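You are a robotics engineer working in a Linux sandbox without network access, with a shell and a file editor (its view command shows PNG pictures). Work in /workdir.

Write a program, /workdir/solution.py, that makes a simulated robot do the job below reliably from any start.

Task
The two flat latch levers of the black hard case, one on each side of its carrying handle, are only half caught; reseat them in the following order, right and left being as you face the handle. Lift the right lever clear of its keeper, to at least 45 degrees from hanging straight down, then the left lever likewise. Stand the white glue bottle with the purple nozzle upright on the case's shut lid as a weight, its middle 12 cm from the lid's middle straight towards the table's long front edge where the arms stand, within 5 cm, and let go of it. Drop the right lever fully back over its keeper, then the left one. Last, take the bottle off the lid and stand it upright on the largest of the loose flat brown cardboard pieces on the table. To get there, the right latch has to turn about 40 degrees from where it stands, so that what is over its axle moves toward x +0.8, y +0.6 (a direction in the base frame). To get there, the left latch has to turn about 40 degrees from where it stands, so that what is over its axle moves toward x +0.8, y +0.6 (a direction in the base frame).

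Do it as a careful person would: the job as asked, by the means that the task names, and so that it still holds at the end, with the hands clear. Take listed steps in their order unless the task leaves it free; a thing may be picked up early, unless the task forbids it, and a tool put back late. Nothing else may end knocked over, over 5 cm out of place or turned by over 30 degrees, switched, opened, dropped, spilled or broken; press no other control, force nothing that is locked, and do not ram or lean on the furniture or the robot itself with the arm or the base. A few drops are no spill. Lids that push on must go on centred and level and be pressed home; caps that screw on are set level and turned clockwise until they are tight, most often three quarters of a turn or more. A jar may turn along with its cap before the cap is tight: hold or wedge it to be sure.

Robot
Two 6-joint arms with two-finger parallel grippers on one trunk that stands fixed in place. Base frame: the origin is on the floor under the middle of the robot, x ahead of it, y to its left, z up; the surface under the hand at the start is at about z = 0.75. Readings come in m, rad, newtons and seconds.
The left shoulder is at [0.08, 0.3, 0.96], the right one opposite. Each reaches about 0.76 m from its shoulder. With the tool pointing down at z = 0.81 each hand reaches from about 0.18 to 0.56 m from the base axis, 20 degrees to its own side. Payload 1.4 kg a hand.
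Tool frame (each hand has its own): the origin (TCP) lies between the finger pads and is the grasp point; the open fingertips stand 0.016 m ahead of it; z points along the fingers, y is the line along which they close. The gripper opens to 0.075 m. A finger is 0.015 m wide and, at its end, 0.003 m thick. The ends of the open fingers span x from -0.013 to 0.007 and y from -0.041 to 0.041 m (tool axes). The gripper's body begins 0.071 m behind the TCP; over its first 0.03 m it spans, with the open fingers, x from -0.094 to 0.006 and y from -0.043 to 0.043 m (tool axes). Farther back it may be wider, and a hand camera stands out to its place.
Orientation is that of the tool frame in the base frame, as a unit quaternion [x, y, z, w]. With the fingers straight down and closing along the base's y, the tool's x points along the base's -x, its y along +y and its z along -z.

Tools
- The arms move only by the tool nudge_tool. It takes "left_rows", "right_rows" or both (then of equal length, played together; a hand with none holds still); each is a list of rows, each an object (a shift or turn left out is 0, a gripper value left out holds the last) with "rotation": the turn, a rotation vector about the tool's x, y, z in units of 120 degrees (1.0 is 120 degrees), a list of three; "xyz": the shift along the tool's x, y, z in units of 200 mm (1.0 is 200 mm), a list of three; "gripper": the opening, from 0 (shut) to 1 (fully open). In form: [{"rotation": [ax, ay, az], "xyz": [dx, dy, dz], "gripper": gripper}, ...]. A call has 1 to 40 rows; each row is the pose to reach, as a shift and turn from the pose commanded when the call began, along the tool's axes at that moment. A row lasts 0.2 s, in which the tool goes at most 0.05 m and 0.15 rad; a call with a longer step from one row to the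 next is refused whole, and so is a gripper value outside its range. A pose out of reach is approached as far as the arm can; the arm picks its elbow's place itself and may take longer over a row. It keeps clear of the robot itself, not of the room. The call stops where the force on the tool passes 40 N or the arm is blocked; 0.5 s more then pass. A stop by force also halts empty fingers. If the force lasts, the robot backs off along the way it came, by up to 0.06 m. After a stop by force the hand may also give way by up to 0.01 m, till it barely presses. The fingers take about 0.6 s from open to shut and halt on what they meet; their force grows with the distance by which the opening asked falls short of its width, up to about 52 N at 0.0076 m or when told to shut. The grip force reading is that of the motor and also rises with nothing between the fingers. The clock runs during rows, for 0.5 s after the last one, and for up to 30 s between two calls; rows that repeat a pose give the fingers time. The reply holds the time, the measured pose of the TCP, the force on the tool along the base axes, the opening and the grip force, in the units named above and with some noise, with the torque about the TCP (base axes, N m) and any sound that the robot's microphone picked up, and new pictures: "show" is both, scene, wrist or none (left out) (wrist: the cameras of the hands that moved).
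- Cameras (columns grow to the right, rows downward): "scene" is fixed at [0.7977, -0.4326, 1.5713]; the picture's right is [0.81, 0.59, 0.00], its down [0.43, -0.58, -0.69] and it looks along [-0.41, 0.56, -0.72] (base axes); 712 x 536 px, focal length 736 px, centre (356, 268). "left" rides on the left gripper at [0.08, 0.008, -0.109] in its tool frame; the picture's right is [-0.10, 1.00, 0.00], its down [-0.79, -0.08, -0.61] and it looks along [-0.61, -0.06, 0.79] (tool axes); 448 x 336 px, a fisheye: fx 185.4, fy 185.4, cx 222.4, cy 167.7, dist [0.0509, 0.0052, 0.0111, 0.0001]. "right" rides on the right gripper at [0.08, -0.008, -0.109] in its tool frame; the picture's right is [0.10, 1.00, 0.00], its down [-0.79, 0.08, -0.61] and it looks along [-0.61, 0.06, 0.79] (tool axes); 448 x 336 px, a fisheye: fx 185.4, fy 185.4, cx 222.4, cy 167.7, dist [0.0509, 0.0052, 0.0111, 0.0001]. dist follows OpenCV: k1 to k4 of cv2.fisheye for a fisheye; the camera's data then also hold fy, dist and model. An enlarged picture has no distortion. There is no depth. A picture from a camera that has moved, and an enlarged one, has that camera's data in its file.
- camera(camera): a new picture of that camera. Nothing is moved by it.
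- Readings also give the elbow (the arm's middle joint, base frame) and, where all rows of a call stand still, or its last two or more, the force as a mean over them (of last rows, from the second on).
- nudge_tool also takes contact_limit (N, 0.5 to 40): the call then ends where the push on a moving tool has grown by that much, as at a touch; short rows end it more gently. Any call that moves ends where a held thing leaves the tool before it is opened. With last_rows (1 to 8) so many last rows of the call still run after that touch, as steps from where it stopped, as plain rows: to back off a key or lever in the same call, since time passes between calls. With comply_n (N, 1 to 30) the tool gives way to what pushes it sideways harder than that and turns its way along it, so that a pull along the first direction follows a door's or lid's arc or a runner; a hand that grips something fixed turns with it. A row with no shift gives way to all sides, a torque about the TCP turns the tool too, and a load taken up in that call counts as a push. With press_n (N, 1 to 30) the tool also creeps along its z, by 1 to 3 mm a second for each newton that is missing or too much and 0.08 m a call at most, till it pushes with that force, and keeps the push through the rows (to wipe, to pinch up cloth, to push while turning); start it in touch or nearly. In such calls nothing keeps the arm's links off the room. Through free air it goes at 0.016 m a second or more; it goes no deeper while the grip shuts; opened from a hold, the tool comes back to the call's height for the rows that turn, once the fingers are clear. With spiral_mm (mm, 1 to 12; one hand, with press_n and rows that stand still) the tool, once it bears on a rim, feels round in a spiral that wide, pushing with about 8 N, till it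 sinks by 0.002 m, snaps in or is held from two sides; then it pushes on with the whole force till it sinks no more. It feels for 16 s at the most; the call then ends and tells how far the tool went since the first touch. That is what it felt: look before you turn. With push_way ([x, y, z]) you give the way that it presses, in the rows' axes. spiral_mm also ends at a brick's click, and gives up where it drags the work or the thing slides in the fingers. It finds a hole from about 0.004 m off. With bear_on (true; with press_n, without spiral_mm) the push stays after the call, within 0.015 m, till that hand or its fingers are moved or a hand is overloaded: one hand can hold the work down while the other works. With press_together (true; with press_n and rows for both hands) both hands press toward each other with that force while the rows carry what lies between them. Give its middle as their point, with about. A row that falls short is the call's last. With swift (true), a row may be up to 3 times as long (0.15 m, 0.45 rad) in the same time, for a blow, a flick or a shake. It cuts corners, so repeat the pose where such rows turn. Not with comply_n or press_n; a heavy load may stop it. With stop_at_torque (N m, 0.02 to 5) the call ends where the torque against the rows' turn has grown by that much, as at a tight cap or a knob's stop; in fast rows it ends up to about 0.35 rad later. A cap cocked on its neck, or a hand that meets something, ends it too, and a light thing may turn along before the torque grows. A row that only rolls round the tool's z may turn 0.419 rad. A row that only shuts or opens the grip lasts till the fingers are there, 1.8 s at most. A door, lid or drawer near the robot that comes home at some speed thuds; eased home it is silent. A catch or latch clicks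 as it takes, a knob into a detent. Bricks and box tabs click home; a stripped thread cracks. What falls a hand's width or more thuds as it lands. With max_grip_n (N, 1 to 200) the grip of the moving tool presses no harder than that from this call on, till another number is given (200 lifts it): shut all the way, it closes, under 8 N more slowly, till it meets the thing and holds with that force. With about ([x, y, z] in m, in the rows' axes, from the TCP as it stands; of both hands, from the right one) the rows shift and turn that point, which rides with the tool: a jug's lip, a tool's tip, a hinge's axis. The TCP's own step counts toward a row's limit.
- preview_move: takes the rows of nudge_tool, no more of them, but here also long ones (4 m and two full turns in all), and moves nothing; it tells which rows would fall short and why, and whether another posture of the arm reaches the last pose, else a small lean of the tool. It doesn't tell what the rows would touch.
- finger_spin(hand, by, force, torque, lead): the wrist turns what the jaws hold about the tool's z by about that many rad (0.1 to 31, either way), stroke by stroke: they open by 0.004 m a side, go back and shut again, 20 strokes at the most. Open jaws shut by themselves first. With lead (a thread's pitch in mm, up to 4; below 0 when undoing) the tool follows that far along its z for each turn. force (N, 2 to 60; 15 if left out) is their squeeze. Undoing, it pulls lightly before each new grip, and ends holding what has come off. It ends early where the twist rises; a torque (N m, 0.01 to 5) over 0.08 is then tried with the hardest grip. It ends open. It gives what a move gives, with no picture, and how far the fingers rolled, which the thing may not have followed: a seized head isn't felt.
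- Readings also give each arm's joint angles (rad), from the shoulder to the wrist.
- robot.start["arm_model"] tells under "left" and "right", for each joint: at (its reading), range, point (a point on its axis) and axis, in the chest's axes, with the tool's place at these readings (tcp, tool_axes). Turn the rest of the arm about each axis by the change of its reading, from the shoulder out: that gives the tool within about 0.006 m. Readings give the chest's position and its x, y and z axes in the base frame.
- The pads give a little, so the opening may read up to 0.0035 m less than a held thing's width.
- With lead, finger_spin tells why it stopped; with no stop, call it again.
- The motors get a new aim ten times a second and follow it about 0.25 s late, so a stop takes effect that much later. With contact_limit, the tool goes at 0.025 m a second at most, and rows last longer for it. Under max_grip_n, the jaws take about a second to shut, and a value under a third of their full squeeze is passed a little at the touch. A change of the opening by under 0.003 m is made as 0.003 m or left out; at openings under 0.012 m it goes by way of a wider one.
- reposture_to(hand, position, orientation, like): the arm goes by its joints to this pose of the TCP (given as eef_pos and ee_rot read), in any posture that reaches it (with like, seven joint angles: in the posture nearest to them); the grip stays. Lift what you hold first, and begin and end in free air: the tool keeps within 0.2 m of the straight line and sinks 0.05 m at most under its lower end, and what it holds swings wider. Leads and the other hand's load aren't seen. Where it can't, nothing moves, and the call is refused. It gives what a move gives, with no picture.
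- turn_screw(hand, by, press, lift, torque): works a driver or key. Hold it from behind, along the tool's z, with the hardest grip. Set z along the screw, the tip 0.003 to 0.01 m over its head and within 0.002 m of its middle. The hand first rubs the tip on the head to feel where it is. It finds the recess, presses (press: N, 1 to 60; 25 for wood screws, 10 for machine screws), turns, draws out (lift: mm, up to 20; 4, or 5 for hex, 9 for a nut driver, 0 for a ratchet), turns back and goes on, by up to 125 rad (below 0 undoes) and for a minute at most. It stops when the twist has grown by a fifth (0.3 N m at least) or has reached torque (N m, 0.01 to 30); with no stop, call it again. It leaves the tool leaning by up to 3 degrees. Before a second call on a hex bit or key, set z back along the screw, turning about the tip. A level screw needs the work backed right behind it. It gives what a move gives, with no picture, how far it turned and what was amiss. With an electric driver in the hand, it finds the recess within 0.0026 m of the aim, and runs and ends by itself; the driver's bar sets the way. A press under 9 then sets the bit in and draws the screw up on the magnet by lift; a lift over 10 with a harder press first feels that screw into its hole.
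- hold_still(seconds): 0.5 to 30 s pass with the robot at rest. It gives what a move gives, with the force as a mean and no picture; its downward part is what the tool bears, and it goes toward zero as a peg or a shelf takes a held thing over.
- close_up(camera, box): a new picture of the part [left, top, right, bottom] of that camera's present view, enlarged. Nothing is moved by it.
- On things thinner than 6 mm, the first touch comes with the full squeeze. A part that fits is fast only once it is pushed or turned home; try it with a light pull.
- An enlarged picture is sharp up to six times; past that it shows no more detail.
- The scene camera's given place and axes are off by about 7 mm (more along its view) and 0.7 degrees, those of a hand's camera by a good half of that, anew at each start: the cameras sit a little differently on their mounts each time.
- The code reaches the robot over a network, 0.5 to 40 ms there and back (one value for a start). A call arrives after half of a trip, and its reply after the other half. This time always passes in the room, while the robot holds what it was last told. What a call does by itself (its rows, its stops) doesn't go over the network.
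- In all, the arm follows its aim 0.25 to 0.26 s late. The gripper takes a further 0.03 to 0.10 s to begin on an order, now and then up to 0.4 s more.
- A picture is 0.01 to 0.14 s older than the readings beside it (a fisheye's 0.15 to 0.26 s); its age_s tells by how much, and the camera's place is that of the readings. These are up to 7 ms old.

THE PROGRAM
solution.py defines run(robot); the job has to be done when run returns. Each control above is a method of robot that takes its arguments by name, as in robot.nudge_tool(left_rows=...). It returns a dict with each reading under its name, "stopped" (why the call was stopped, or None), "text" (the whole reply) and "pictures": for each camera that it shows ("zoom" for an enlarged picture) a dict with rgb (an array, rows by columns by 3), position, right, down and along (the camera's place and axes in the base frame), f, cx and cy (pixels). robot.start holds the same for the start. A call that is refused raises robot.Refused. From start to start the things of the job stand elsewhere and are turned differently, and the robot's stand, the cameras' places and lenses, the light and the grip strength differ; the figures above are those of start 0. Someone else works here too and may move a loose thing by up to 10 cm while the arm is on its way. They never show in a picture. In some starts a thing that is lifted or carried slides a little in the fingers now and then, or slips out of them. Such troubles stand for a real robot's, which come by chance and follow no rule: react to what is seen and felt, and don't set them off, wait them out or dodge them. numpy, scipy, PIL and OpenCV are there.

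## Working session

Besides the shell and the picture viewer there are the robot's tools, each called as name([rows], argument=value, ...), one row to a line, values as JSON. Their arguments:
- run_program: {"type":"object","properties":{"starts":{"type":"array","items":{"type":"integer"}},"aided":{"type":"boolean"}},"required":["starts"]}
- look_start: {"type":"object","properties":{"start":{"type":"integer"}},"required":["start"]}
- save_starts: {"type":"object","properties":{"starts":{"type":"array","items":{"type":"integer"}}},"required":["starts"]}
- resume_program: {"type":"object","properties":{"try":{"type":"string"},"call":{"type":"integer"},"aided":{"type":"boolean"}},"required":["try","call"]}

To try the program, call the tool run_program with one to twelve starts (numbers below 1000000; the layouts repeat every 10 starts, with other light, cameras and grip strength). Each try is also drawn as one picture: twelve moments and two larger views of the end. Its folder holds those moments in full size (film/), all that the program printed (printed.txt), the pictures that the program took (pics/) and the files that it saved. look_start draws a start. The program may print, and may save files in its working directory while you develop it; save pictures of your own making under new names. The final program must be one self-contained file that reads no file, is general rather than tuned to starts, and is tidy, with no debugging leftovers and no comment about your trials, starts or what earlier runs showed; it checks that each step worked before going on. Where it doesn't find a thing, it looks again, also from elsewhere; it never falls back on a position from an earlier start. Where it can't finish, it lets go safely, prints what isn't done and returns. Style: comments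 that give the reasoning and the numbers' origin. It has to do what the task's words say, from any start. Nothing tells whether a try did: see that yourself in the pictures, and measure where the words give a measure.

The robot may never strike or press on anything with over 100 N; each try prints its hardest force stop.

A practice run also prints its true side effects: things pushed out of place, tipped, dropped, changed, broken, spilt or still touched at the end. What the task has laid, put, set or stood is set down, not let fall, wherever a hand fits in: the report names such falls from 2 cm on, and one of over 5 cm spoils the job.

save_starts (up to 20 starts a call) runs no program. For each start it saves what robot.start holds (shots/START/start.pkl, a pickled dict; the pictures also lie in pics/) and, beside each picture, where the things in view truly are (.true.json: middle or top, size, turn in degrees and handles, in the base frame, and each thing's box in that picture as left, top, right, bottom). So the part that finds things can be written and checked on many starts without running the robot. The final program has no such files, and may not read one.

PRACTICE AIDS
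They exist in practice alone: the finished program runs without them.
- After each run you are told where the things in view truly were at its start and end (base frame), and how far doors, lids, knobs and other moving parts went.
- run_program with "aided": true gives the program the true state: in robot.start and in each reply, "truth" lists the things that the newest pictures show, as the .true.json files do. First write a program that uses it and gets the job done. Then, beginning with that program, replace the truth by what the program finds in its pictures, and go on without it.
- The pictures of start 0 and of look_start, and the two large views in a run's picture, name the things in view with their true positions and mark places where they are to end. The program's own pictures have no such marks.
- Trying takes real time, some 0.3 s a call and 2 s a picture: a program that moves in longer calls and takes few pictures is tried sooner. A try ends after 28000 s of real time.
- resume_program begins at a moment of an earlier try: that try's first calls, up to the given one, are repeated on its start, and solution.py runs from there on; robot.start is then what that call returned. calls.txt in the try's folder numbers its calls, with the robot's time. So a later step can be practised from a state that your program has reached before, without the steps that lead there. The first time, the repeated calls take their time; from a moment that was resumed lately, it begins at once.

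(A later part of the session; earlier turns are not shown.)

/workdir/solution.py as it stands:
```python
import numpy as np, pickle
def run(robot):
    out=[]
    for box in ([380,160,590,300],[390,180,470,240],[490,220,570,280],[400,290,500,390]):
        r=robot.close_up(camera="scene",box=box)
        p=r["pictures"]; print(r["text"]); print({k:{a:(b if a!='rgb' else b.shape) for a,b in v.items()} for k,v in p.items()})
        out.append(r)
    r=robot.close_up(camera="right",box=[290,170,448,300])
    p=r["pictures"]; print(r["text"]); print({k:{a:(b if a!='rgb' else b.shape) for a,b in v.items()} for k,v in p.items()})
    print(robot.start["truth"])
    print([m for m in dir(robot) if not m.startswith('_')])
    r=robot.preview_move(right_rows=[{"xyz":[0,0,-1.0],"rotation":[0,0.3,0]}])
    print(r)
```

run_program(starts=[11], aided=true)

```text
start 11: the program ran to its end; ended at 0 s after 6 calls; force stops 0; side effects: none; picture: runs/002_start11/film.png
truly, at the start (base frame, m): right latch middle [0.736, -0.008, 0.86], turned to 19.6 degrees (shut 0.0, open 70.0); left latch middle [0.603, 0.182, 0.86], turned to 19.6 degrees (shut 0.0, open 70.0); glue bottle middle [0.513, -0.086, 0.837], turned -48.0 degrees; case lid middle [0.819, 0.192, 0.898], turned to 0.4 degrees (shut 0.0, open 112.0); cardboard sheet middle [0.37, 0.197, 0.751], turned -70.0 degrees; pencil middle [0.53, 0.39, 0.754], turned -70.0 degrees; cardboard offcut middle [0.521, 0.571, 0.751], turned -130.0 degrees; pen pot middle [0.66, 0.51, 0.799], turned -90.0 degrees; carrying handle middle [0.677, 0.092, 0.793], turned to 0.0 degrees (shut 0.0, open 90.0); cardboard offcut middle [0.441, 0.669, 0.751], turned -65.0 degrees; craft stick middle [0.545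, -0.65, 0.751], turned -78.0 degrees; wooden ball middle [0.774, -0.142, 0.778], turned -90.0 degrees; eraser middle [0.565, 0.685, 0.756], turned -105.0 degrees; case computer middle [0.821, 0.193, 0.806], turned -55.0 degrees
truly, at the end (base frame, m): right latch middle [0.736, -0.008, 0.86], turned to 19.6 degrees (shut 0.0, open 70.0); left latch middle [0.603, 0.182, 0.86], turned to 19.6 degrees (shut 0.0, open 70.0); glue bottle middle [0.513, -0.086, 0.837], turned -48.0 degrees; case lid middle [0.819, 0.192, 0.898], turned to 0.4 degrees (shut 0.0, open 112.0); cardboard sheet middle [0.37, 0.197, 0.751], turned -70.0 degrees; pencil middle [0.53, 0.39, 0.754], turned -70.0 degrees; cardboard offcut middle [0.521, 0.571, 0.751], turned -130.0 degrees; pen pot middle [0.66, 0.51, 0.799], turned -90.0 degrees; carrying handle middle [0.677, 0.092, 0.793], turned to 0.0 degrees (shut 0.0, open 90.0); cardboard offcut middle [0.441, 0.669, 0.751], turned -65.0 degrees; craft stick middle [0.545, -0.65, 0.751], turned -78.0 degrees; wooden ball middle [0.774, -0.142, 0.778], turned -90.0 degrees; eraser middle [0.565, 0.685, 0.756], turned -105.0 degrees; case computer middle [0.821, 0.193, 0.806], turned -55.0 degrees
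truly, parts that move: right latch turns from 0 (shut) to 70 (open) degrees: 19.6 at the start, 19.6 to 19.6 on the way, 19.6 at the end; left latch turns from 0 (shut) to 70 (open) degrees: 19.6 at the start, 19.6 to 19.6 on the way, 19.6 at the end; case lid turns from 0 (shut) to 112 (open) degrees: 0.4 at the start, 0.4 to 0.4 on the way, 0.4 at the end; carrying handle turns from 0 (shut) to 90 (open) degrees: 0 at the start, 0 to 0 on the way, 0 at the end
hes the last pose from here)', 'right hand would fall short': 'row 1 (row 1: joint 4 at its end (1 is at the shoulder); short by 0.138 m and 0.436 rad; no clear posture reaches the last pose from here)', 'truth': [{'name': 'right latch', 'centre': [0.736, -0.008, 0.86], 'handles': [[0.73, -0.013, 0.843]], 'moves': 'turns', 'axis': [-0.57, 0.82, 0.0], 'pivot': [0.745, -0.002, 0.88], 'now': 19.6, 'shut_open': [0.0, 70.0]}, {'name': 'left latch', 'centre': [0.603, 0.182, 0.86], 'handles': [[0.597, 0.178, 0.843]], 'moves': 'turns', 'axis': [-0.57, 0.82, 0.0], 'pivot': [0.612, 0.189, 0.88], 'now': 19.6, 'shut_open': [0.0, 70.0]}, {'name': 'glue bottle', 'centre': [0.513, -0.086, 0.837], 'size': [0.066, 0.042, 0.175], 'yaw': -48.0, 'tilt': 0, 'foot_top_z': [0.75, 0.925]}, {'name': 'case lid', 'centre': [0.819, 0.192, 0.898], 'handles': [[0.682, 0.096, 0.864]], 'moves': 'turns', 'axis': [-0.57, 0.82, 0.0], 'pivot': [0.967, 0.295, 0.859], 'now': 0.4, 'shut_open': [0.0, 112.0]}, {'name': 'cardboard sheet', 'centre': [0.37, 0.197, 0.751], 'size': [0.153, 0.111, 0.003], 'yaw': -70.0, 'tilt': 0, 'foot_top_z': [0.75, 0.753]}, {'name': 'pencil', 'centre': [0.53, 0.39, 0.754], 'size': [0.172, 0.008, 0.008], 'yaw': -70.0, 'tilt': 0, 'foot_top_z': [0.75, 0.758]}, {'name': 'cardboard offcut', 'centre': [0.521, 0.571, 0.751], 'size':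 [0.057, 0.03, 0.003], 'yaw': -130.0, 'tilt': 0, 'foot_top_z': [0.75, 0.753]}, {'name': 'pen pot', 'centre': [0.66, 0.51, 0.799], 'size': [0.08, 0.08, 0.098], 'yaw': -90.0, 'tilt': 0, 'foot_top_z': [0.75, 0.848]}, {'name': 'carrying handle', 'centre': [0.677, 0.092, 0.793], 'handles': [[0.677, 0.092, 0.774]], 'moves': 'turns', 'axis': [-0.57, 0.82, 0.0], 'pivot': [0.677, 0.092, 0.826], 'now': 0.0, 'shut_open': [0.0, 90.0]}, {'name': 'cardboard offcut', 'centre': [0.441, 0.669, 0.751], 'size': [0.074, 0.041, 0.003], 'yaw': -65.0, 'tilt': 0, 'foot_top_z': [0.75, 0.753]}, {'name': 'craft stick', 'centre': [0.545, -0.65, 0.751], 'size': [0.114, 0.01, 0.002], 'yaw': -78.0, 'tilt': 0, 'foot_top_z': [0.75, 0.752]}, {'name': 'wooden ball', 'centre': [0.774, -0.142, 0.778], 'size': [0.019, 0.019, 0.019], 'yaw': -90.0, 'tilt': 61, 'foot_top_z': [0.762, 0.794]}, {'name': 'eraser', 'centre': [0.565, 0.685, 0.756], 'size': [0.062, 0.022, 0.012], 'yaw': -105.0, 'tilt': 0, 'foot_top_z': [0.75, 0.762]}, {'name': 'case computer', 'centre': [0.821, 0.193, 0.806], 'size': [0.38, 0.364, 0.113], 'yaw': -55.0, 'tilt': 0, 'foot_top_z': [0.75, 0.863]}], 'pictures': {}}
```

```bash
cd /workdir; ls -R runs/002_start11 | head -50; cut -c1-600 runs/002_start11/printed.txt | head -40; cat runs/002_start11/calls.txt | cut -c1-200
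```

```text
runs/002_start11:
calls.txt
film
film.png
pics
printed.txt
solution.py

runs/002_start11/film:
00_0s.png
01_0s.png
02_0s.png
03_0s.png
04_0s.png
05_0s.png
06_0s.png
07_0s.png
08_0s.png
09_0s.png
10_0s.png
11_0s.png

runs/002_start11/pics:
000_left.json
000_left.png
000_right.json
000_right.png
000_scene.json
000_scene.png
001_zoom.json
001_zoom.png
002_zoom.json
002_zoom.png
003_zoom.json
003_zoom.png
004_zoom.json
004_zoom.png
005_zoom.json
005_zoom.png
3.39 times; it has an f, cx and cy of its own
{'zoom': {'position': array([ 0.0871, -0.5819,  1.9456]), 'right': array([ 0.8846, -0.4664,  0.    ]), 'down': array([-0.3802, -0.7212, -0.5791]), 'along': array([ 0.2701,  0.5123, -0.8152]), 'f': 2496.5, 'cx': -81.4, 'cy': 396.8, 'age_s': 0.105, 'rgb': (536, 712, 3)}}
8.90 times; it has an f, cx and cy of its own
{'zoom': {'position': array([ 0.0871, -0.5819,  1.9456]), 'right': array([ 0.8846, -0.4664,  0.    ]), 'down': array([-0.3802, -0.7212, -0.5791]), 'along': array([ 0.2701,  0.5123, -0.8152]), 'f': 6553.3, 'cx': -302.6, 'cy': 784.2, 'age_s': 0.101, 'rgb': (536, 712, 3)}}
8.90 times; it has an f, cx and cy of its own
{'zoom': {'position': array([ 0.0871, -0.5819,  1.9456]), 'right': array([ 0.8846, -0.4664,  0.    ]), 'down': array([-0.3802, -0.7212, -0.5791]), 'along': array([ 0.2701,  0.5123, -0.8152]), 'f': 6553.3, 'cx': -1192.6, 'cy': 428.2, 'age_s': 0.098, 'rgb': (536, 712, 3)}}
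5.36 times; it has an f, cx and cy of its own
{'zoom': {'position': array([ 0.0871, -0.5819,  1.9456]), 'right': array([ 0.8846, -0.4664,  0.    ]), 'down': array([-0.3802, -0.7212, -0.5791]), 'along': array([ 0.2701,  0.5123, -0.8152]), 'f': 3946.7, 'cx': -147.8, 'cy': -117.9, 'age_s': 0.085, 'rgb': (536, 712, 3)}}
1.13 times; it has an f, cx and cy of its own
{'zoom': {'position': array([ 0.3139, -0.3108,  0.9941]), 'right': array([-0.1   ,  0.995 ,  0.0018]), 'down': array([0.795 , 0.0788, 0.6015]), 'along': array([ 0.5984,  0.0615, -0.7989]), 'f': 210.2, 'cx': -2.9, 'cy': -2.9, 'age_s': 0.224, 'rgb': (448, 448, 3)}}
[{'name': 'right latch', 'centre': [0.736, -0.008, 0.86], 'handles': [[0.73, -0.013, 0.843]], 'moves': 'turns', 'axis': [-0.57, 0.82, 0.0], 'pivot': [0.745, -0.002, 0.88], 'now': 19.6, 'shut_open': [0.0, 70.0]}, {'name': 'left latch', 'centre': [0.603, 0.182, 0.86], 'handles': [[0.597, 0.178, 0.843]], 'moves': 'turns', 'axis': [-0.57, 0.82, 0.0], 'pivot': [0.612, 0.189, 0.88], 'now': 19.6, 'shut_open': [0.0, 70.0]}, {'name': 'glue bottle', 'centre': [0.513, -0.086, 0.837], 'size': [0.066, 0.042, 0.175], 'yaw': -48.0, 'tilt': 0, 'foot_top_z': [0.75, 0.925]}, {'name': 'case lid', 'centre': [0.81
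['Refused', 'start']
{'stopped': None, 'text': 'right hand would fall short: row 1 (row 1: joint 4 at its end (1 is at the shoulder); short by 0.138 m and 0.436 rad; no clear posture reaches the last pose from here)', 'right hand would fall short': 'row 1 (row 1: joint 4 at its end (1 is at the shoulder); short by 0.138 m and 0.436 rad; no clear posture reaches the last pose from here)', 'truth': [{'name': 'right latch', 'centre': [0.736, -0.008, 0.86], 'handles': [[0.73, -0.013, 0.843]], 'moves': 'turns', 'axis': [-0.57, 0.82, 0.0], 'pivot': [0.745, -0.002, 0.88], 'now': 19.6, 'shut_open': [0.0, 70.0]}, {'name': 
1 0.0 s close_up
2 0.1 s close_up
3 0.1 s close_up
4 0.1 s close_up
5 0.1 s close_up
6 0.2 s preview_move
```

```bash
cd /workdir; python3 -c "
import numpy as np
from PIL import Image
ims=[np.array(Image.open(f'runs/002_start11/pics/00{i}_zoom.png').convert('RGB')) for i in (1,2,3,4)]
g=lambda a:(255*(a/255.)**0.55).astype(np.uint8)
ims=[g(a) for a in ims[:3]]+[ims[3]]
Image.fromarray(np.vstack([np.hstack(ims[0:2]),np.hstack(ims[2:4])])).save('view/a.png')
"
```

```text
(no output)
```

View /workdir/view/a.png

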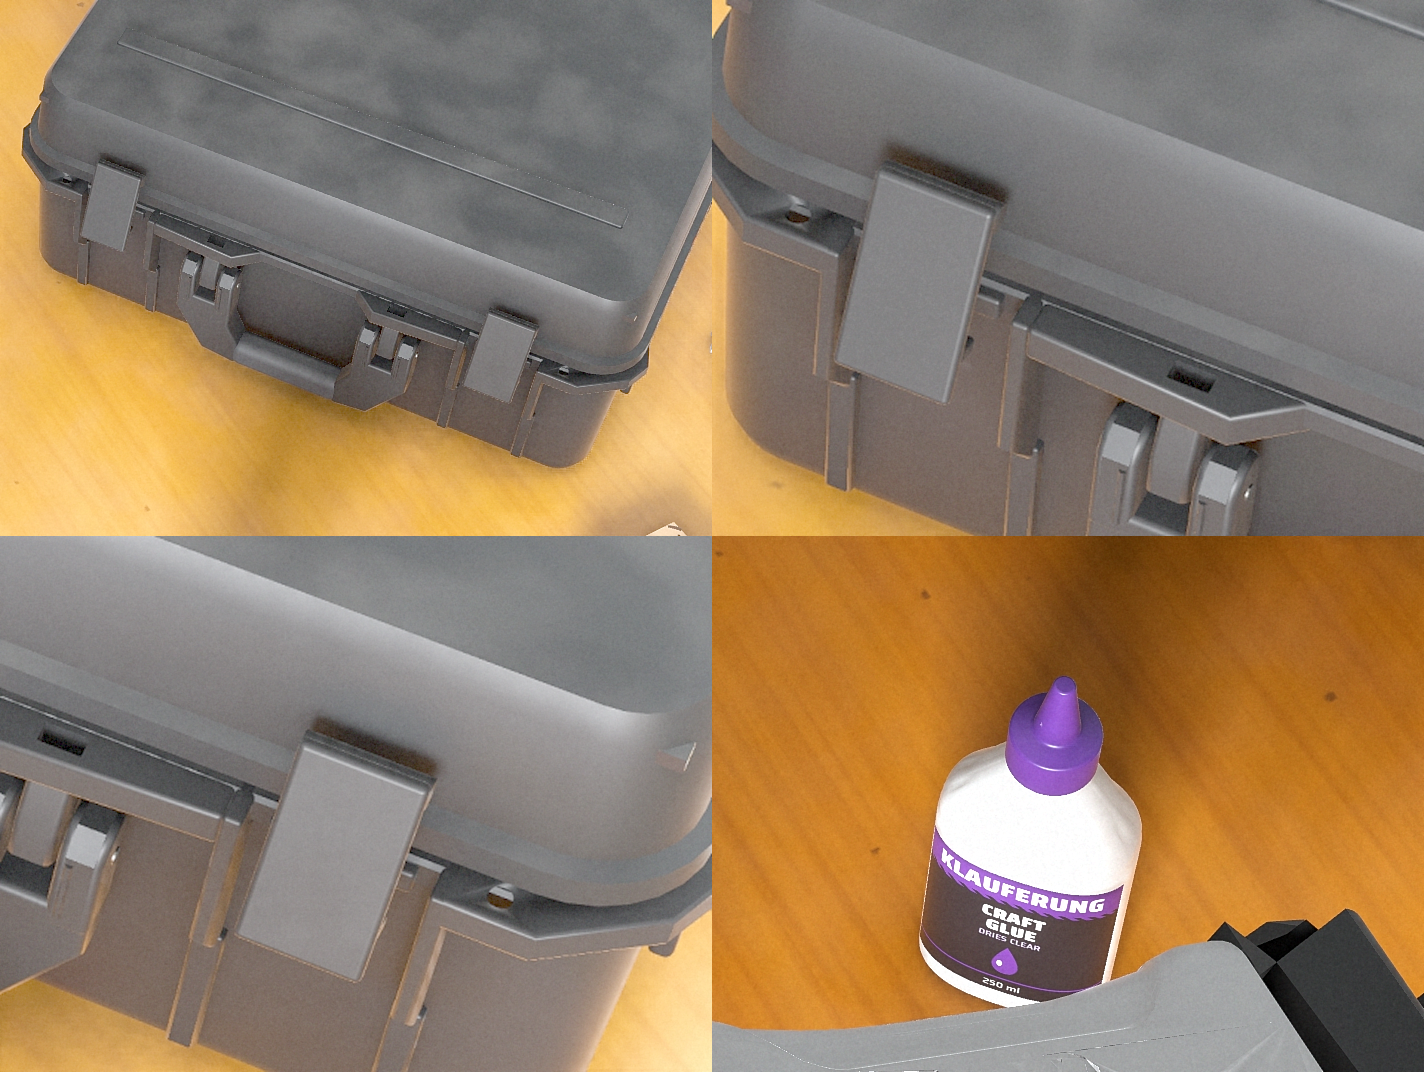

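```bash
mkdir -p /workdir/dev && cd /workdir/dev && cat > kin.py <<'EOF'
import numpy as np, cv2
from scipy.spatial.transform import Rotation as Rot

def rotm(v):
    return cv2.Rodrigues(np.asarray(v, float))[0]
def rotv(R):
    return Rot.from_matrix(R).as_rotvec()
def unit(v):
    v = np.asarray(v, float); return v / np.linalg.norm(v)
def tool_axes(heading, pitch, roll=0.0):
    h, p = np.radians(heading), np.radians(pitch)
    z = np.array([np.cos(h)*np.cos(p), np.sin(h)*np.cos(p), -np.sin(p)])
    y = np.array([-np.sin(h), np.cos(h), 0.0])
    return np.column_stack([np.cross(y, z), y, z]) @ rotm([0, 0, np.radians(roll)])

class Kin:
    def __init__(s, start, side):
        m = start["arm_model"][side]
        C = np.array(start["chest axes"]).T; c = np.array(start["chest position"])
        s.at = np.array(m["at"]); s.rng = np.array(m["range"])
        s.pt = np.array(m["point"]) @ C.T + c; s.ax = np.array(m["axis"]) @ C.T
        s.tcp = C @ np.array(m["tcp"]) + c
        u,_,vt = np.linalg.svd(C @ np.array(m["tool_axes"]).T); s.R = u@vt
        s.J = [i for i in range(7) if np.linalg.norm(s.ax[i]) > .5]
    def fk(s, q):
        R = np.eye(3); t = np.zeros(3); P=[]; A=[]
        for i in s.J:
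            a = R @ unit(s.ax[i]); p = R @ s.pt[i] + t
            P.append(p); A.append(a)
            D = rotm(a * (q[i] - s.at[i]))
            R = D @ R; t = D @ (t - p) + p
        return R @ s.tcp + t, R @ s.R, np.array(P), np.array(A)
    def ik(s, p, R, q0=None, it=60):
        q = np.array(s.at if q0 is None else q0, float)
        for _ in range(it):
            pp, RR, P, A = s.fk(q)
            e = np.r_[p - pp, 0.2*rotv(R @ RR.T)]
            if np.linalg.norm(e) < 1e-4: break
            Jm = np.vstack([np.cross(A, pp - P).T, 0.2*A.T])
            d = Jm.T @ np.linalg.solve(Jm @ Jm.T + 2e-4*np.eye(6), e)
            d *= min(1, 0.4/np.abs(d).max())
            q[s.J] += d; q = np.clip(q, s.rng[:,0], s.rng[:,1])
        return q, np.linalg.norm(e)
EOF
cat > reach.py <<'EOF'
import pickle; from kin import *
s=pickle.load(open('../shots/0/start.pkl','rb'))
K={d:Kin(s,d) for d in ('left','right')}
np.set_printoptions(precision=2,suppress=True,linewidth=200)
n=np.array([np.cos(np.radians(35)),np.sin(np.radians(35)),0])
for off in ([0,0],[.05,.05],[0,-.05],[.05,-.05]):
  print('off',off)
  for name,piv in (('R',[.695,-.052,.88]),('L',[.562,.139,.88])):
    tip=np.array(piv)+np.r_[off,0]-n*0.013+[0,0,-.035]
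    for side in ('right','left'):
      res=[]
      for pitch in (10,20,30,40,50,60):
        R=tool_axes(35,pitch); p=tip-R[:,2]*0.008
        q,e=K[side].ik(p,R)
        res.append('%d:%s'%(pitch,'ok(e%.2f y%.2f r%.2f)'%(q[3],q[5]-1.571,q[6]) if e<1e-3 else '-%.0f'%(e*1e3)))
      print(' ',name,side,' '.join(res))
EOF
python3 reach.py
```

```text
off [0, 0]
  R right 10:ok(e1.48 y-0.32 r-0.06) 20:ok(e1.36 y-0.29 r-0.11) 30:ok(e1.15 y-0.26 r-0.15) 40:ok(e0.77 y-0.22 r-0.19) 50:-18 60:-48
  R left 10:-56 20:-63 30:-77 40:-92 50:-105 60:-113
  L right 10:ok(e1.61 y0.14 r0.03) 20:ok(e1.50 y0.13 r0.05) 30:ok(e1.31 y0.12 r0.07) 40:ok(e1.00 y0.10 r0.08) 50:-2 60:-35
  L left 10:ok(e1.85 y1.20 r0.48) 20:ok(e1.73 y1.08 r0.74) 30:ok(e1.60 y0.92 r0.87) 40:ok(e1.46 y0.76 r0.93) 50:ok(e1.30 y0.60 r0.96) 60:ok(e1.10 y0.44 r0.96)
off [0.05, 0.05]
  R right 10:ok(e0.97 y-0.26 r-0.05) 20:ok(e0.74 y-0.24 r-0.09) 30:-9 40:-38 50:-66 60:-95
  R left 10:-61 20:-70 30:-84 40:-98 50:-108 60:-128
  L right 10:ok(e1.10 y0.15 r0.03) 20:ok(e0.91 y0.14 r0.05) 30:ok(e0.39 y0.12 r0.07) 40:-28 50:-57 60:-87
  L left 10:ok(e1.78 y1.06 r0.32) 20:ok(e1.68 y0.96 r0.55) 30:ok(e1.53 y0.83 r0.69) 40:ok(e1.35 y0.69 r0.77) 50:ok(e1.13 y0.55 r0.81) 60:ok(e0.83 y0.40 r0.82)
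off [0, -0.05]
  R right 10:ok(e1.56 y-0.41 r-0.08) 20:ok(e1.45 y-0.38 r-0.15) 30:ok(e1.25 y-0.34 r-0.20) 40:ok(e0.94 y-0.28 r-0.25) 50:-5 60:-37
  R left 10:-84 20:-93 30:-103 40:-117 50:-129 60:-141
  L right 10:ok(e1.80 y0.07 r0.01) 20:ok(e1.70 y0.06 r0.02) 30:ok(e1.53 y0.05 r0.03) 40:ok(e1.29 y0.05 r0.04) 50:ok(e0.91 y0.04 r0.04) 60:-10
  L left 10:ok(e1.64 y1.27 r0.62) 20:ok(e1.50 y1.13 r0.89) 30:ok(e1.37 y0.97 r1.00) 40:ok(e1.23 y0.80 r1.04) 50:ok(e1.06 y0.63 r1.06) 60:ok(e0.84 y0.46 r1.05)
off [0.05, -0.05]
  R right 10:ok(e1.21 y-0.43 r-0.08) 20:ok(e1.06 y-0.40 r-0.15) 30:ok(e0.74 y-0.35 r-0.21) 40:-16 50:-43 60:-72
  R left 10:-111 20:-121 30:-132 40:-144 50:-155 60:-163
  L right 10:ok(e1.57 y0.00 r0.00) 20:ok(e1.45 y0.00 r0.00) 30:ok(e1.25 y0.00 r0.00) 40:ok(e0.92 y0.00 r0.00) 50:-7 60:-41
  L left 10:ok(e1.42 y1.22 r0.50) 20:ok(e1.26 y1.09 r0.78) 30:ok(e1.08 y0.94 r0.91) 40:ok(e0.86 y0.78 r0.98) 50:ok(e0.47 y0.62 r1.00) 60:-14
```

```bash
cd /workdir/dev && cat > mot.py <<'EOF'
import pickle
np.set_printoptions(precision=4,suppress=True,linewidth=200)
class Hand:
    def __init__(s, robot, side):
        s.r=robot; s.side=side; s.k=Kin(robot.start, side); s.last=robot.start; s.log=[]
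        s.cp,s.cR=s.pose()
    def pose(s):
        return np.array(s.last[s.side+"_eef_pos"]), Rot.from_quat(s.last[s.side+"_ee_rot"]).as_matrix()
    def q(s): return np.array(s.last[s.side+"_joint angles"])
    def rows(s, poses, grip=None, **kw):
        rows=[]
        for p,R in poses:
            row={"xyz":(s.cR.T@(p-s.cp)/0.2).tolist(),"rotation":(rotv(s.cR.T@R)/np.radians(120)).tolist()}
            if grip is not None: row["gripper"]=grip
            rows.append(row)
        s.last=s.r.nudge_tool(**{s.side+"_rows":rows},**kw)
        s.cp,s.cR=poses[-1]
        p,R=s.pose()
        print(s.side,'t',s.last['time'],'cmd',s.cp,'err mm',(p-s.cp)*1e3,'deg',np.degrees(rotv(R@s.cR.T)),'F',s.last[s.side+'_ft_force'],'w',s.last[s.side+'_width'],s.last[s.side+'_gripper_force'],s.last['stopped'])
        if s.last['stopped']: s.cp,s.cR=p,R; print(s.last['text'][:400])
        return s.last
    def line(s,p,R=None,grip=None,step=0.03,hold=0,**kw):
        R=s.cR if R is None else R; p=np.array(p,float)
        w=rotv(R@s.cR.T); n=int(max(1,np.ceil(np.linalg.norm(p-s.cp)/step),np.ceil(np.linalg.norm(w)/0.1)))
        poses=[(s.cp+(p-s.cp)*i/n,rotm(w*i/n)@s.cR) for i in range(1,n+1)]+[(p,R)]*hold
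        while poses:
            out=s.rows(poses[:40],grip,**kw); poses=poses[40:]
            if out['stopped']: break
        return out
    def snap(s,boxes=(),tag=''):
        r=s.r.camera(camera=s.side); rec={'tag':tag,'side':s.side,'last':{k:v for k,v in s.last.items() if k!='pictures'},'pic':r['pictures'][s.side],'truth':r.get('truth'),'zooms':[]}
        for b in boxes: rec['zooms'].append(s.r.close_up(camera=s.side,box=list(b))['pictures']['zoom'])
        s.log.append(rec); return rec
def truth(r,name):
    return [t for t in r['truth'] if t['name']==name][0]
EOF
cat > e1.py <<'EOF'
def run(robot):
    L=Hand(robot,'left'); Rr=Hand(robot,'right')
    piv=np.array(truth(robot.start,'left latch')['pivot']); n=np.array([np.cos(np.radians(35)),np.sin(np.radians(35)),0])
    tip=piv-n*0.015+[0,0,-.04]
    L.line(L.cp+[0,0,.08])
    L.line(tip-n*0.10+[0,0,.15],tool_axes(20,50))
    L.snap([(124,60,324,260)],'high')
    L.line(tip-n*0.12+[0,0,.03],tool_axes(35,30))
    L.snap([(124,60,324,260),(170,100,280,210)],'far')
    L.line(tip-n*0.06+[0,0,.01],tool_axes(35,25))
    L.snap([(124,60,324,260),(170,100,280,210)],'mid')
    L.line(tip-n*0.03+[0,0,.01],tool_axes(35,25),grip=0.55,hold=2)
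    L.snap([(124,60,324,260),(170,100,280,210)],'near')
    L.line(tip-n*0.06+[0,0,.01],tool_axes(5,25),grip=1)
    L.snap([(124,60,324,260),(170,100,280,210)],'side')
    pickle.dump(L.log,open('log.pkl','wb'))
EOF
cat kin.py mot.py e1.py > ../solution.py
```

```text
(no output)
```

run_program(starts=[0], aided=true)

```text
start 0: the program ran to its end; ended at 10 s after 20 calls; force stops 0; side effects: none; picture: runs/003_start0/film.png
truly, at the start (base frame, m): right latch middle [0.686, -0.058, 0.86], turned to 19.6 degrees (shut 0.0, open 70.0); left latch middle [0.553, 0.132, 0.86], turned to 19.6 degrees (shut 0.0, open 70.0); glue bottle middle [0.47, -0.139, 0.837], turned -101.0 degrees; case lid middle [0.769, 0.142, 0.898], turned to 0.4 degrees (shut 0.0, open 112.0); cardboard sheet middle [0.305, 0.034, 0.751], turned 157.0 degrees; pencil middle [0.48, 0.34, 0.754], turned -70.0 degrees; cardboard offcut middle [0.471, 0.521, 0.751], turned -130.0 degrees; pen pot middle [0.61, 0.46, 0.799], turned -90.0 degrees; cardboard offcut middle [0.391, 0.619, 0.751], turned -65.0 degrees; carrying handle middle [0.627, 0.042, 0.793], turned to 0.0 degrees (shut 0.0, open 90.0); wooden ball middle [0.724, -0.192, 0.778], turned -90.0 degrees; eraser middle [0.515, 0.635, 0.756], turned -105.0 degrees; mug middle [0.63, 0.62, 0.797], turned 40.0 degrees; case computer middle [0.771, 0.143, 0.806], turned -55.0 degrees; wooden ball middle [0.805, -0.407, 0.86], turned 89.0 degrees; craft stick middle [0.495, -0.7, 0.751], turned -78.0 degrees
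truly, at the end (base frame, m): right latch middle [0.686, -0.058, 0.86], turned to 19.6 degrees (shut 0.0, open 70.0); left latch middle [0.553, 0.132, 0.86], turned to 19.6 degrees (shut 0.0, open 70.0); glue bottle middle [0.47, -0.139, 0.837], turned -101.0 degrees; case lid middle [0.769, 0.142, 0.898], turned to 0.4 degrees (shut 0.0, open 112.0); cardboard sheet middle [0.305, 0.034, 0.751], turned 157.0 degrees; carrying handle middle [0.627, 0.042, 0.793], turned to 0.0 degrees (shut 0.0, open 90.0); pencil middle [0.48, 0.34, 0.754], turned -70.0 degrees; case computer middle [0.771, 0.143, 0.806], turned -55.0 degrees; wooden ball middle [0.724, -0.192, 0.778], turned -90.0 degrees; pen pot middle [0.61, 0.46, 0.799], turned -90.0 degrees; wooden ball middle [0.805, -0.407, 0.86], turned 89.0 degrees; craft stick middle [0.495, -0.7, 0.751], turned -78.0 degrees; cardboard offcut middle [0.471, 0.521, 0.751], turned -130.0 degrees; cardboard ball run middle [0.807, -0.419, 0.855], turned -90.0 degrees
truly, parts that move: right latch turns from 0 (shut) to 70 (open) degrees: 19.6 at the start, 19.6 to 19.6 on the way, 19.6 at the end; left latch turns from 0 (shut) to 70 (open) degrees: 19.6 at the start, 19.6 to 19.6 on the way, 19.6 at the end; case lid turns from 0 (shut) to 112 (open) degrees: 0.4 at the start, 0.4 to 0.4 on the way, 0.4 at the end; carrying handle turns from 0 (shut) to 90 (open) degrees: 0 at the start, 0 to 0 on the way, 0 at the end
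left t 1.1 cmd [0.3977 0.3028 0.9649] err mm [-2.9  0.4 -6. ] deg [-0.0002  0.9164  0.1173] F [-2.7, -0.7, -3.0] w 0.075 0.1 None
left t 3.5 cmd [0.4678 0.073  0.99  ] err mm [-0.8975  0.5613  0.7   ] deg [-0.1987  0.0783  0.0284] F [-6.0, 5.8, -3.6] w 0.075 0.1 None
left t 5.1 cmd [0.4514 0.0616 0.87  ] err mm [ 2.1855 -0.2672  5.5   ] deg [-0.7936 -0.2615 -0.0123] F [-1.3, 2.3, 2.4] w 0.075 0.0 None
left t 6.4 cmd [0.5006 0.096  0.85  ] err mm [ 1.2364 -3.0818  7.3   ] deg [-0.8331 -0.2787 -0.2536] F [-1.3, -0.4, 2.0] w 0.075 0.0 None
left t 7.9 cmd [0.5251 0.1132 0.85  ] err mm [-0.7382  0.4109  4.8   ] deg [0.1886 0.0156 0.469 ] F [-4.0, 2.1, 1.5] w 0.041 0.1 None
left t 9.8 cmd [0.5006 0.096  0.85  ] err mm [-0.1636 -0.6818 -4.3   ] deg [0.3196 0.2738 0.2384] F [2.6, -1.9, -1.1] w 0.075 0.0 None
```

```bash
cd /workdir; ls runs/003_start0; python3 -c "
import numpy as np,pickle,cv2
from PIL import Image
L=pickle.load(open('runs/003_start0/log.pkl','rb'))
g=lambda a:(255*(a/255.)**0.6).astype(np.uint8)
rows=[]
for r in L[1:4]:
    print(r['tag'],[(z['rgb'].shape,z['f'],z['cx'],z['cy'],z['along']) for z in r['zooms']],r['pic']['along'])
    a=np.zeros((448,448,3),np.uint8); a[:336]=r['pic']['rgb']
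    rows.append(np.hstack([g(a)]+[g(cv2.resize(z['rgb'],(448,448))) for z in r['zooms']]))
Image.fromarray(np.vstack(rows)).save('view/a.png')
"
```

```text
calls.txt
film
film.png
log.pkl
pics
printed.txt
solution.py
far [((448, 448, 3), 341.8, 219.5, 244.1, array([0.8437, 0.5211, 0.1294])), ((448, 448, 3), 707.7, 212.8, 277.8, array([0.8439, 0.5208, 0.1293]))] [0.8434 0.5215 0.1294]
mid [((448, 448, 3), 341.8, 219.5, 244.1, array([0.8328, 0.5097, 0.2156])), ((448, 448, 3), 707.7, 212.8, 277.8, array([0.8328, 0.5098, 0.2157]))] [0.8329 0.5096 0.2156]
near [((448, 448, 3), 341.8, 219.5, 244.1, array([0.828 , 0.5161, 0.2192])), ((448, 448, 3), 707.7, 212.8, 277.8, array([0.828 , 0.5161, 0.2192]))] [0.828  0.5161 0.2192]
```

View /workdir/view/a.png

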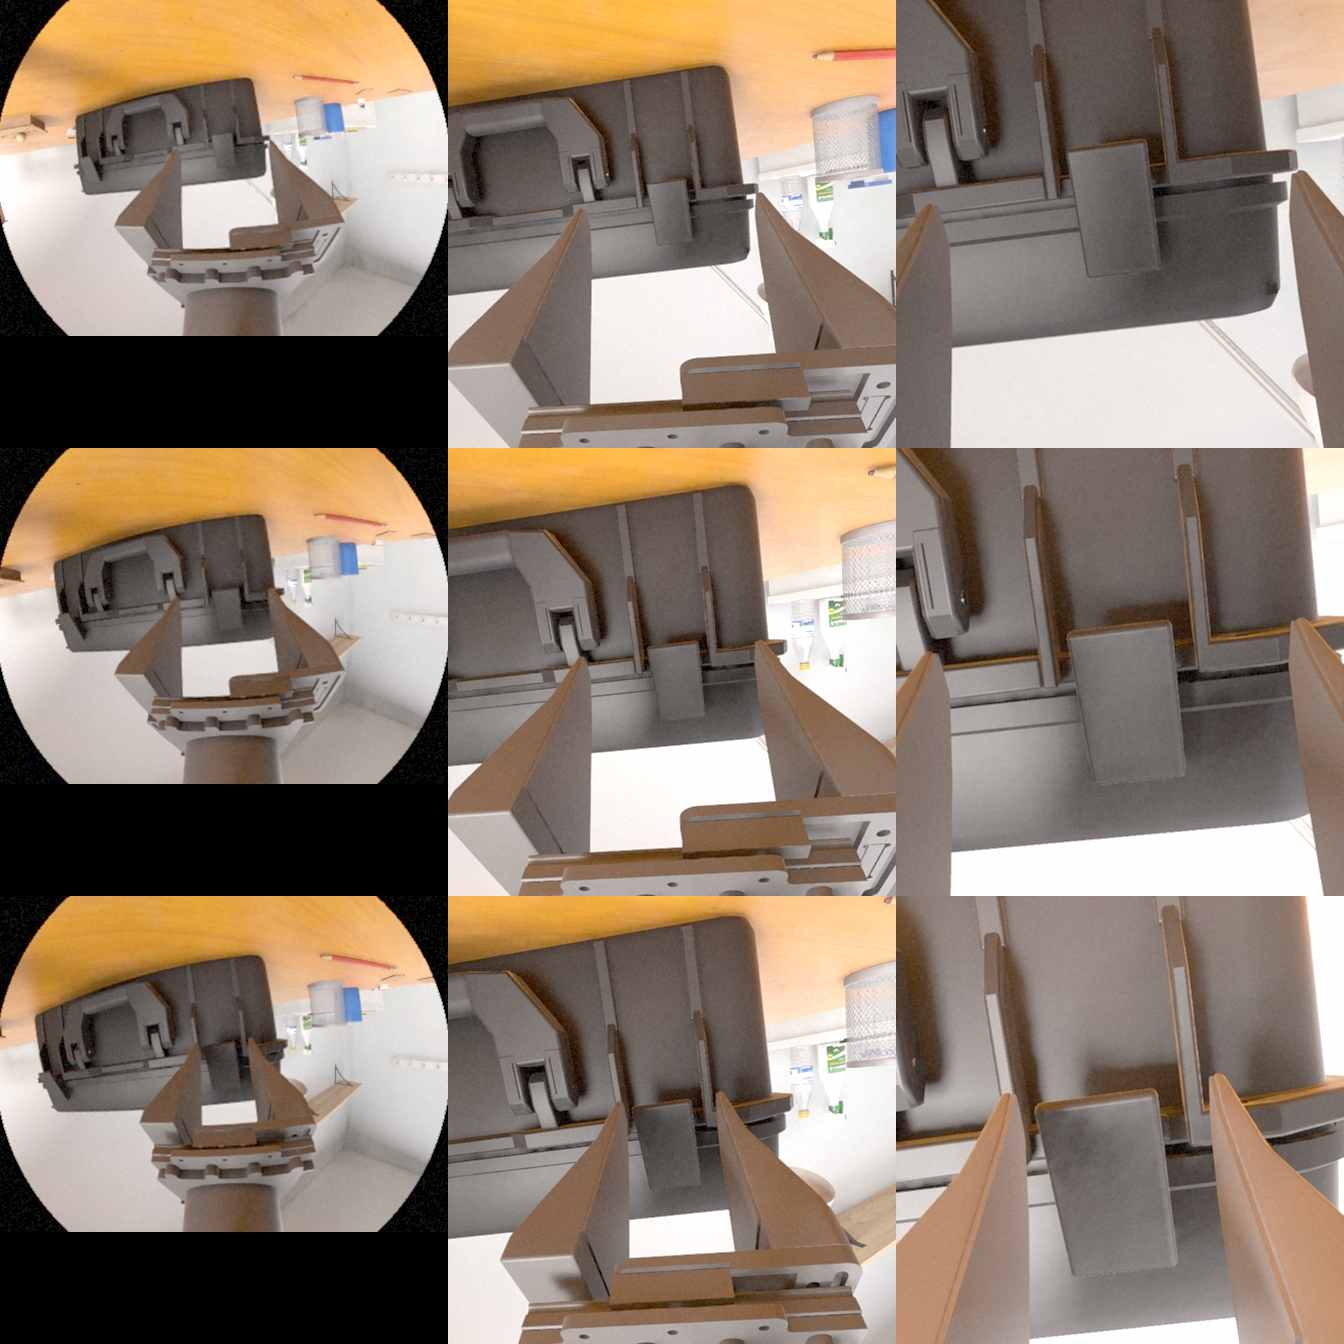

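```bash
cd /workdir/dev && cat > e2.py <<'EOF'
def run(robot):
    L=Hand(robot,'left'); Rr=Hand(robot,'right')
    n=np.array([np.cos(np.radians(35)),np.sin(np.radians(35)),0]); u=np.array([-n[1],n[0],0])
    tip=np.array(truth(robot.start,'left latch')['pivot'])-n*0.015+[0,0,-.04]
    tipr=np.array(truth(robot.start,'right latch')['pivot'])-n*0.015+[0,0,-.04]
    B=[(104,40,344,280),(164,90,284,210)]
    L.line(L.cp+[0,0,.08])
    L.line(tip-n*0.08+u*0.1+[0,0,.1],tool_axes(-20,45))
    L.line(tip-n*0.05+u*0.05+[0,0,.0],tool_axes(-25,30),hold=2)
    L.snap(B,'prof')
    L.line(tip-n*0.07+u*0.03+[0,0,.06],tool_axes(-5,55),hold=2)
    L.snap(B,'profhigh')
    L.line(tip-n*0.06-u*0.03+[0,0,.07],tool_axes(25,60),hold=2)
    L.snap(B,'high')
    L.line(tip-n*0.07-u*0.04+[0,0,.0],tool_axes(20,35),hold=2)
    L.snap(B+[(60,40,220,200)],'mid')
    L.line(tip-n*0.12+u*0.1+[0,0,.15],tool_axes(0,60))
    L.line([.4,.3,.98],tool_axes(0,90))
    Rr.line(Rr.cp+[0,0,.12])
    Rr.line(tipr-n*0.09-u*0.02+[0,0,.16],tool_axes(40,45),hold=2)
    Rr.snap(B,'high')
    Rr.line(tipr-n*0.06-u*0.02+[0,0,.06],tool_axes(45,40),hold=2)
    Rr.snap(B,'mid')
    Rr.line(tipr-n*0.04+[0,0,.005],tool_axes(40,25),hold=2)
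    Rr.snap(B+[(240,40,400,200)],'near')
    Rr.line(tipr-n*0.05-u*0.03+[0,0,.03],tool_axes(65,25),hold=2)
    Rr.snap(B,'side')
    pickle.dump(L.log+Rr.log,open('log.pkl','wb'))
EOF
cat kin.py mot.py e2.py > ../solution.py
```

```text
(no output)
```

run_program(starts=[2], aided=true)

```text
start 2: the program ran to its end; ended at 25 s after 39 calls; force stops 0; side effects: none; picture: runs/004_start2/film.png
truly, at the start (base frame, m): right latch middle [0.686, -0.058, 0.86], turned to 19.6 degrees (shut 0.0, open 70.0); left latch middle [0.553, 0.132, 0.86], turned to 19.6 degrees (shut 0.0, open 70.0); glue bottle middle [0.478, -0.051, 0.837], turned -91.0 degrees; case lid middle [0.769, 0.142, 0.898], turned to 0.4 degrees (shut 0.0, open 112.0); cardboard sheet middle [0.36, 0.166, 0.751], turned -25.0 degrees; pencil middle [0.48, 0.34, 0.754], turned -70.0 degrees; cardboard offcut middle [0.471, 0.521, 0.751], turned -130.0 degrees; pen pot middle [0.61, 0.46, 0.799], turned -90.0 degrees; cardboard offcut middle [0.391, 0.619, 0.751], turned -65.0 degrees; carrying handle middle [0.627, 0.042, 0.793], turned to 0.0 degrees (shut 0.0, open 90.0); wooden ball middle [0.724, -0.192, 0.778], turned -90.0 degrees; eraser middle [0.515, 0.635, 0.756], turned -105.0 degrees; mug middle [0.63, 0.62, 0.797], turned 40.0 degrees; case computer middle [0.771, 0.143, 0.806], turned -55.0 degrees; wooden ball middle [0.805, -0.407, 0.86], turned 89.0 degrees; craft stick middle [0.495, -0.7, 0.751], turned -78.0 degrees
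truly, at the end (base frame, m): right latch middle [0.686, -0.058, 0.86], turned to 19.6 degrees (shut 0.0, open 70.0); left latch middle [0.553, 0.132, 0.86], turned to 19.6 degrees (shut 0.0, open 70.0); glue bottle middle [0.478, -0.051, 0.837], turned -91.0 degrees; case lid middle [0.769, 0.142, 0.898], turned to 0.4 degrees (shut 0.0, open 112.0); cardboard sheet middle [0.36, 0.166, 0.751], turned -25.0 degrees; wooden ball middle [0.724, -0.192, 0.778], turned -90.0 degrees; carrying handle middle [0.627, 0.042, 0.793], turned to 0.0 degrees (shut 0.0, open 90.0); pencil middle [0.48, 0.34, 0.754], turned -70.0 degrees; short black jumper wire middle [0.893, -0.07, 0.81]; short white jumper wire middle [0.891, -0.072, 0.798]; breadboard middle [0.878, -0.092, 0.762], turned -123.0 degrees; green signal wire middle [0.888, -0.007, 0.838]; short green jumper wire middle [0.897, -0.077, 0.79]; short green jumper wire middle [0.899, -0.084, 0.784]; green signal wire middle [0.901, -0.01, 0.847]; case computer middle [0.771, 0.143, 0.806], turned -55.0 degrees
truly, parts that move: right latch turns from 0 (shut) to 70 (open) degrees: 19.6 at the start, 19.6 to 19.6 on the way, 19.6 at the end; left latch turns from 0 (shut) to 70 (open) degrees: 19.6 at the start, 19.6 to 19.6 on the way, 19.6 at the end; case lid turns from 0 (shut) to 112 (open) degrees: 0.4 at the start, 0.4 to 0.4 on the way, 0.4 at the end; carrying handle turns from 0 (shut) to 90 (open) degrees: 0 at the start, 0 to 0 on the way, 0 at the end
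left t 1.1 cmd [0.399  0.2994 0.9653] err mm [-0.2 -0.1 -4.9] deg [ 0.0038  0.688  -0.1118] F [-2.8, 0.4, -3.4] w 0.075 0.1 None
left t 3.5 cmd [0.4268 0.1664 0.94  ] err mm [ 0.3771  0.7746 -1.    ] deg [-0.1343  0.7949  0.1998] F [6.2, -0.9, 0.7] w 0.075 0.2 None
left t 5.2 cmd [0.4801 0.1427 0.84  ] err mm [ 2.1237 -2.0751  5.3   ] deg [-0.1242 -0.3501 -0.0944] F [-1.0, -0.4, 2.7] w 0.075 0.0 None
left t 7.4 cmd [0.4752 0.1148 0.9   ] err mm [-1.0648  1.0794  2.2   ] deg [-0.1413 -0.4132 -0.3252] F [-2.8, 2.2, 0.1] w 0.075 0.0 None
left t 9.6 cmd [0.5178 0.0714 0.91  ] err mm [0.6291 0.5928 3.6   ] deg [-0.5087 -0.2629 -0.16  ] F [-4.8, 3.3, -1.2] w 0.075 0.0 None
left t 11.6 cmd [0.5153 0.0575 0.84  ] err mm [ 0.9849  0.8201 -1.9   ] deg [-0.3486  0.4028 -0.0079] F [2.4, -1.7, -0.4] w 0.075 0.1 None
left t 13.8 cmd [0.3941 0.1435 0.99  ] err mm [-1.4568 -0.3824 -5.8   ] deg [0.2727 0.4546 0.3103] F [-3.6, 1.8, -3.9] w 0.075 0.1 None
left t 15.5 cmd [0.4  0.3  0.98] err mm [-1.9  0.3  0.8] deg [ 0.3438 -0.573   0.    ] F [-9.1, -0.9, -3.8] w 0.075 0.1 None
right t 16.8 cmd [ 0.397  -0.3026  1.0041] err mm [-0.9 -0.7 -2.1] deg [ 0.1142  0.3434 -0.116 ] F [-6.1, 0.1, -2.7] w 0.075 0.0 None
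right t 19.9 cmd [ 0.6205 -0.1286  1.    ] err mm [-1.4606 -2.8914  3.8   ] deg [ 0.1041  0.0791 -0.6049] F [-6.7, -1.5, -2.8] w 0.075 0.0 None
right t 21.7 cmd [ 0.645  -0.1114  0.9   ] err mm [ 1.0649 -0.6987  7.8   ] deg [-0.0579 -0.3875 -0.6271] F [0.4, -1.1, 1.8] w 0.075 0.0 None
right t 23.3 cmd [ 0.6499 -0.0835  0.845 ] err mm [ 4.2534 -0.5533 13.6   ] deg [ 0.3337 -1.4117  0.1319] F [-1.0, -0.6, 1.4] w 0.075 0.1 None
right t 25.3 cmd [ 0.659  -0.1139  0.87  ] err mm [0.1376 1.557  5.8   ] deg [-0.3014 -0.3531 -0.3531] F [-6.0, 0.1, 0.5] w 0.075 0.1 None
```

```bash
cd /workdir; python3 -c "
import numpy as np,pickle,cv2
from PIL import Image
L=pickle.load(open('runs/004_start2/log.pkl','rb'))
g=lambda a:(255*(a/255.)**0.6).astype(np.uint8)[::-1,::-1]
ims=[g(cv2.resize(r['zooms'][1]['rgb'],(448,448))) for r in L]+[g(cv2.resize(L[3]['zooms'][0]['rgb'],(448,448)))]
Image.fromarray(np.vstack([np.hstack(ims[i:i+3]) for i in (0,3,6)])).save('view/a.png')
"
```

```text
(no output)
```

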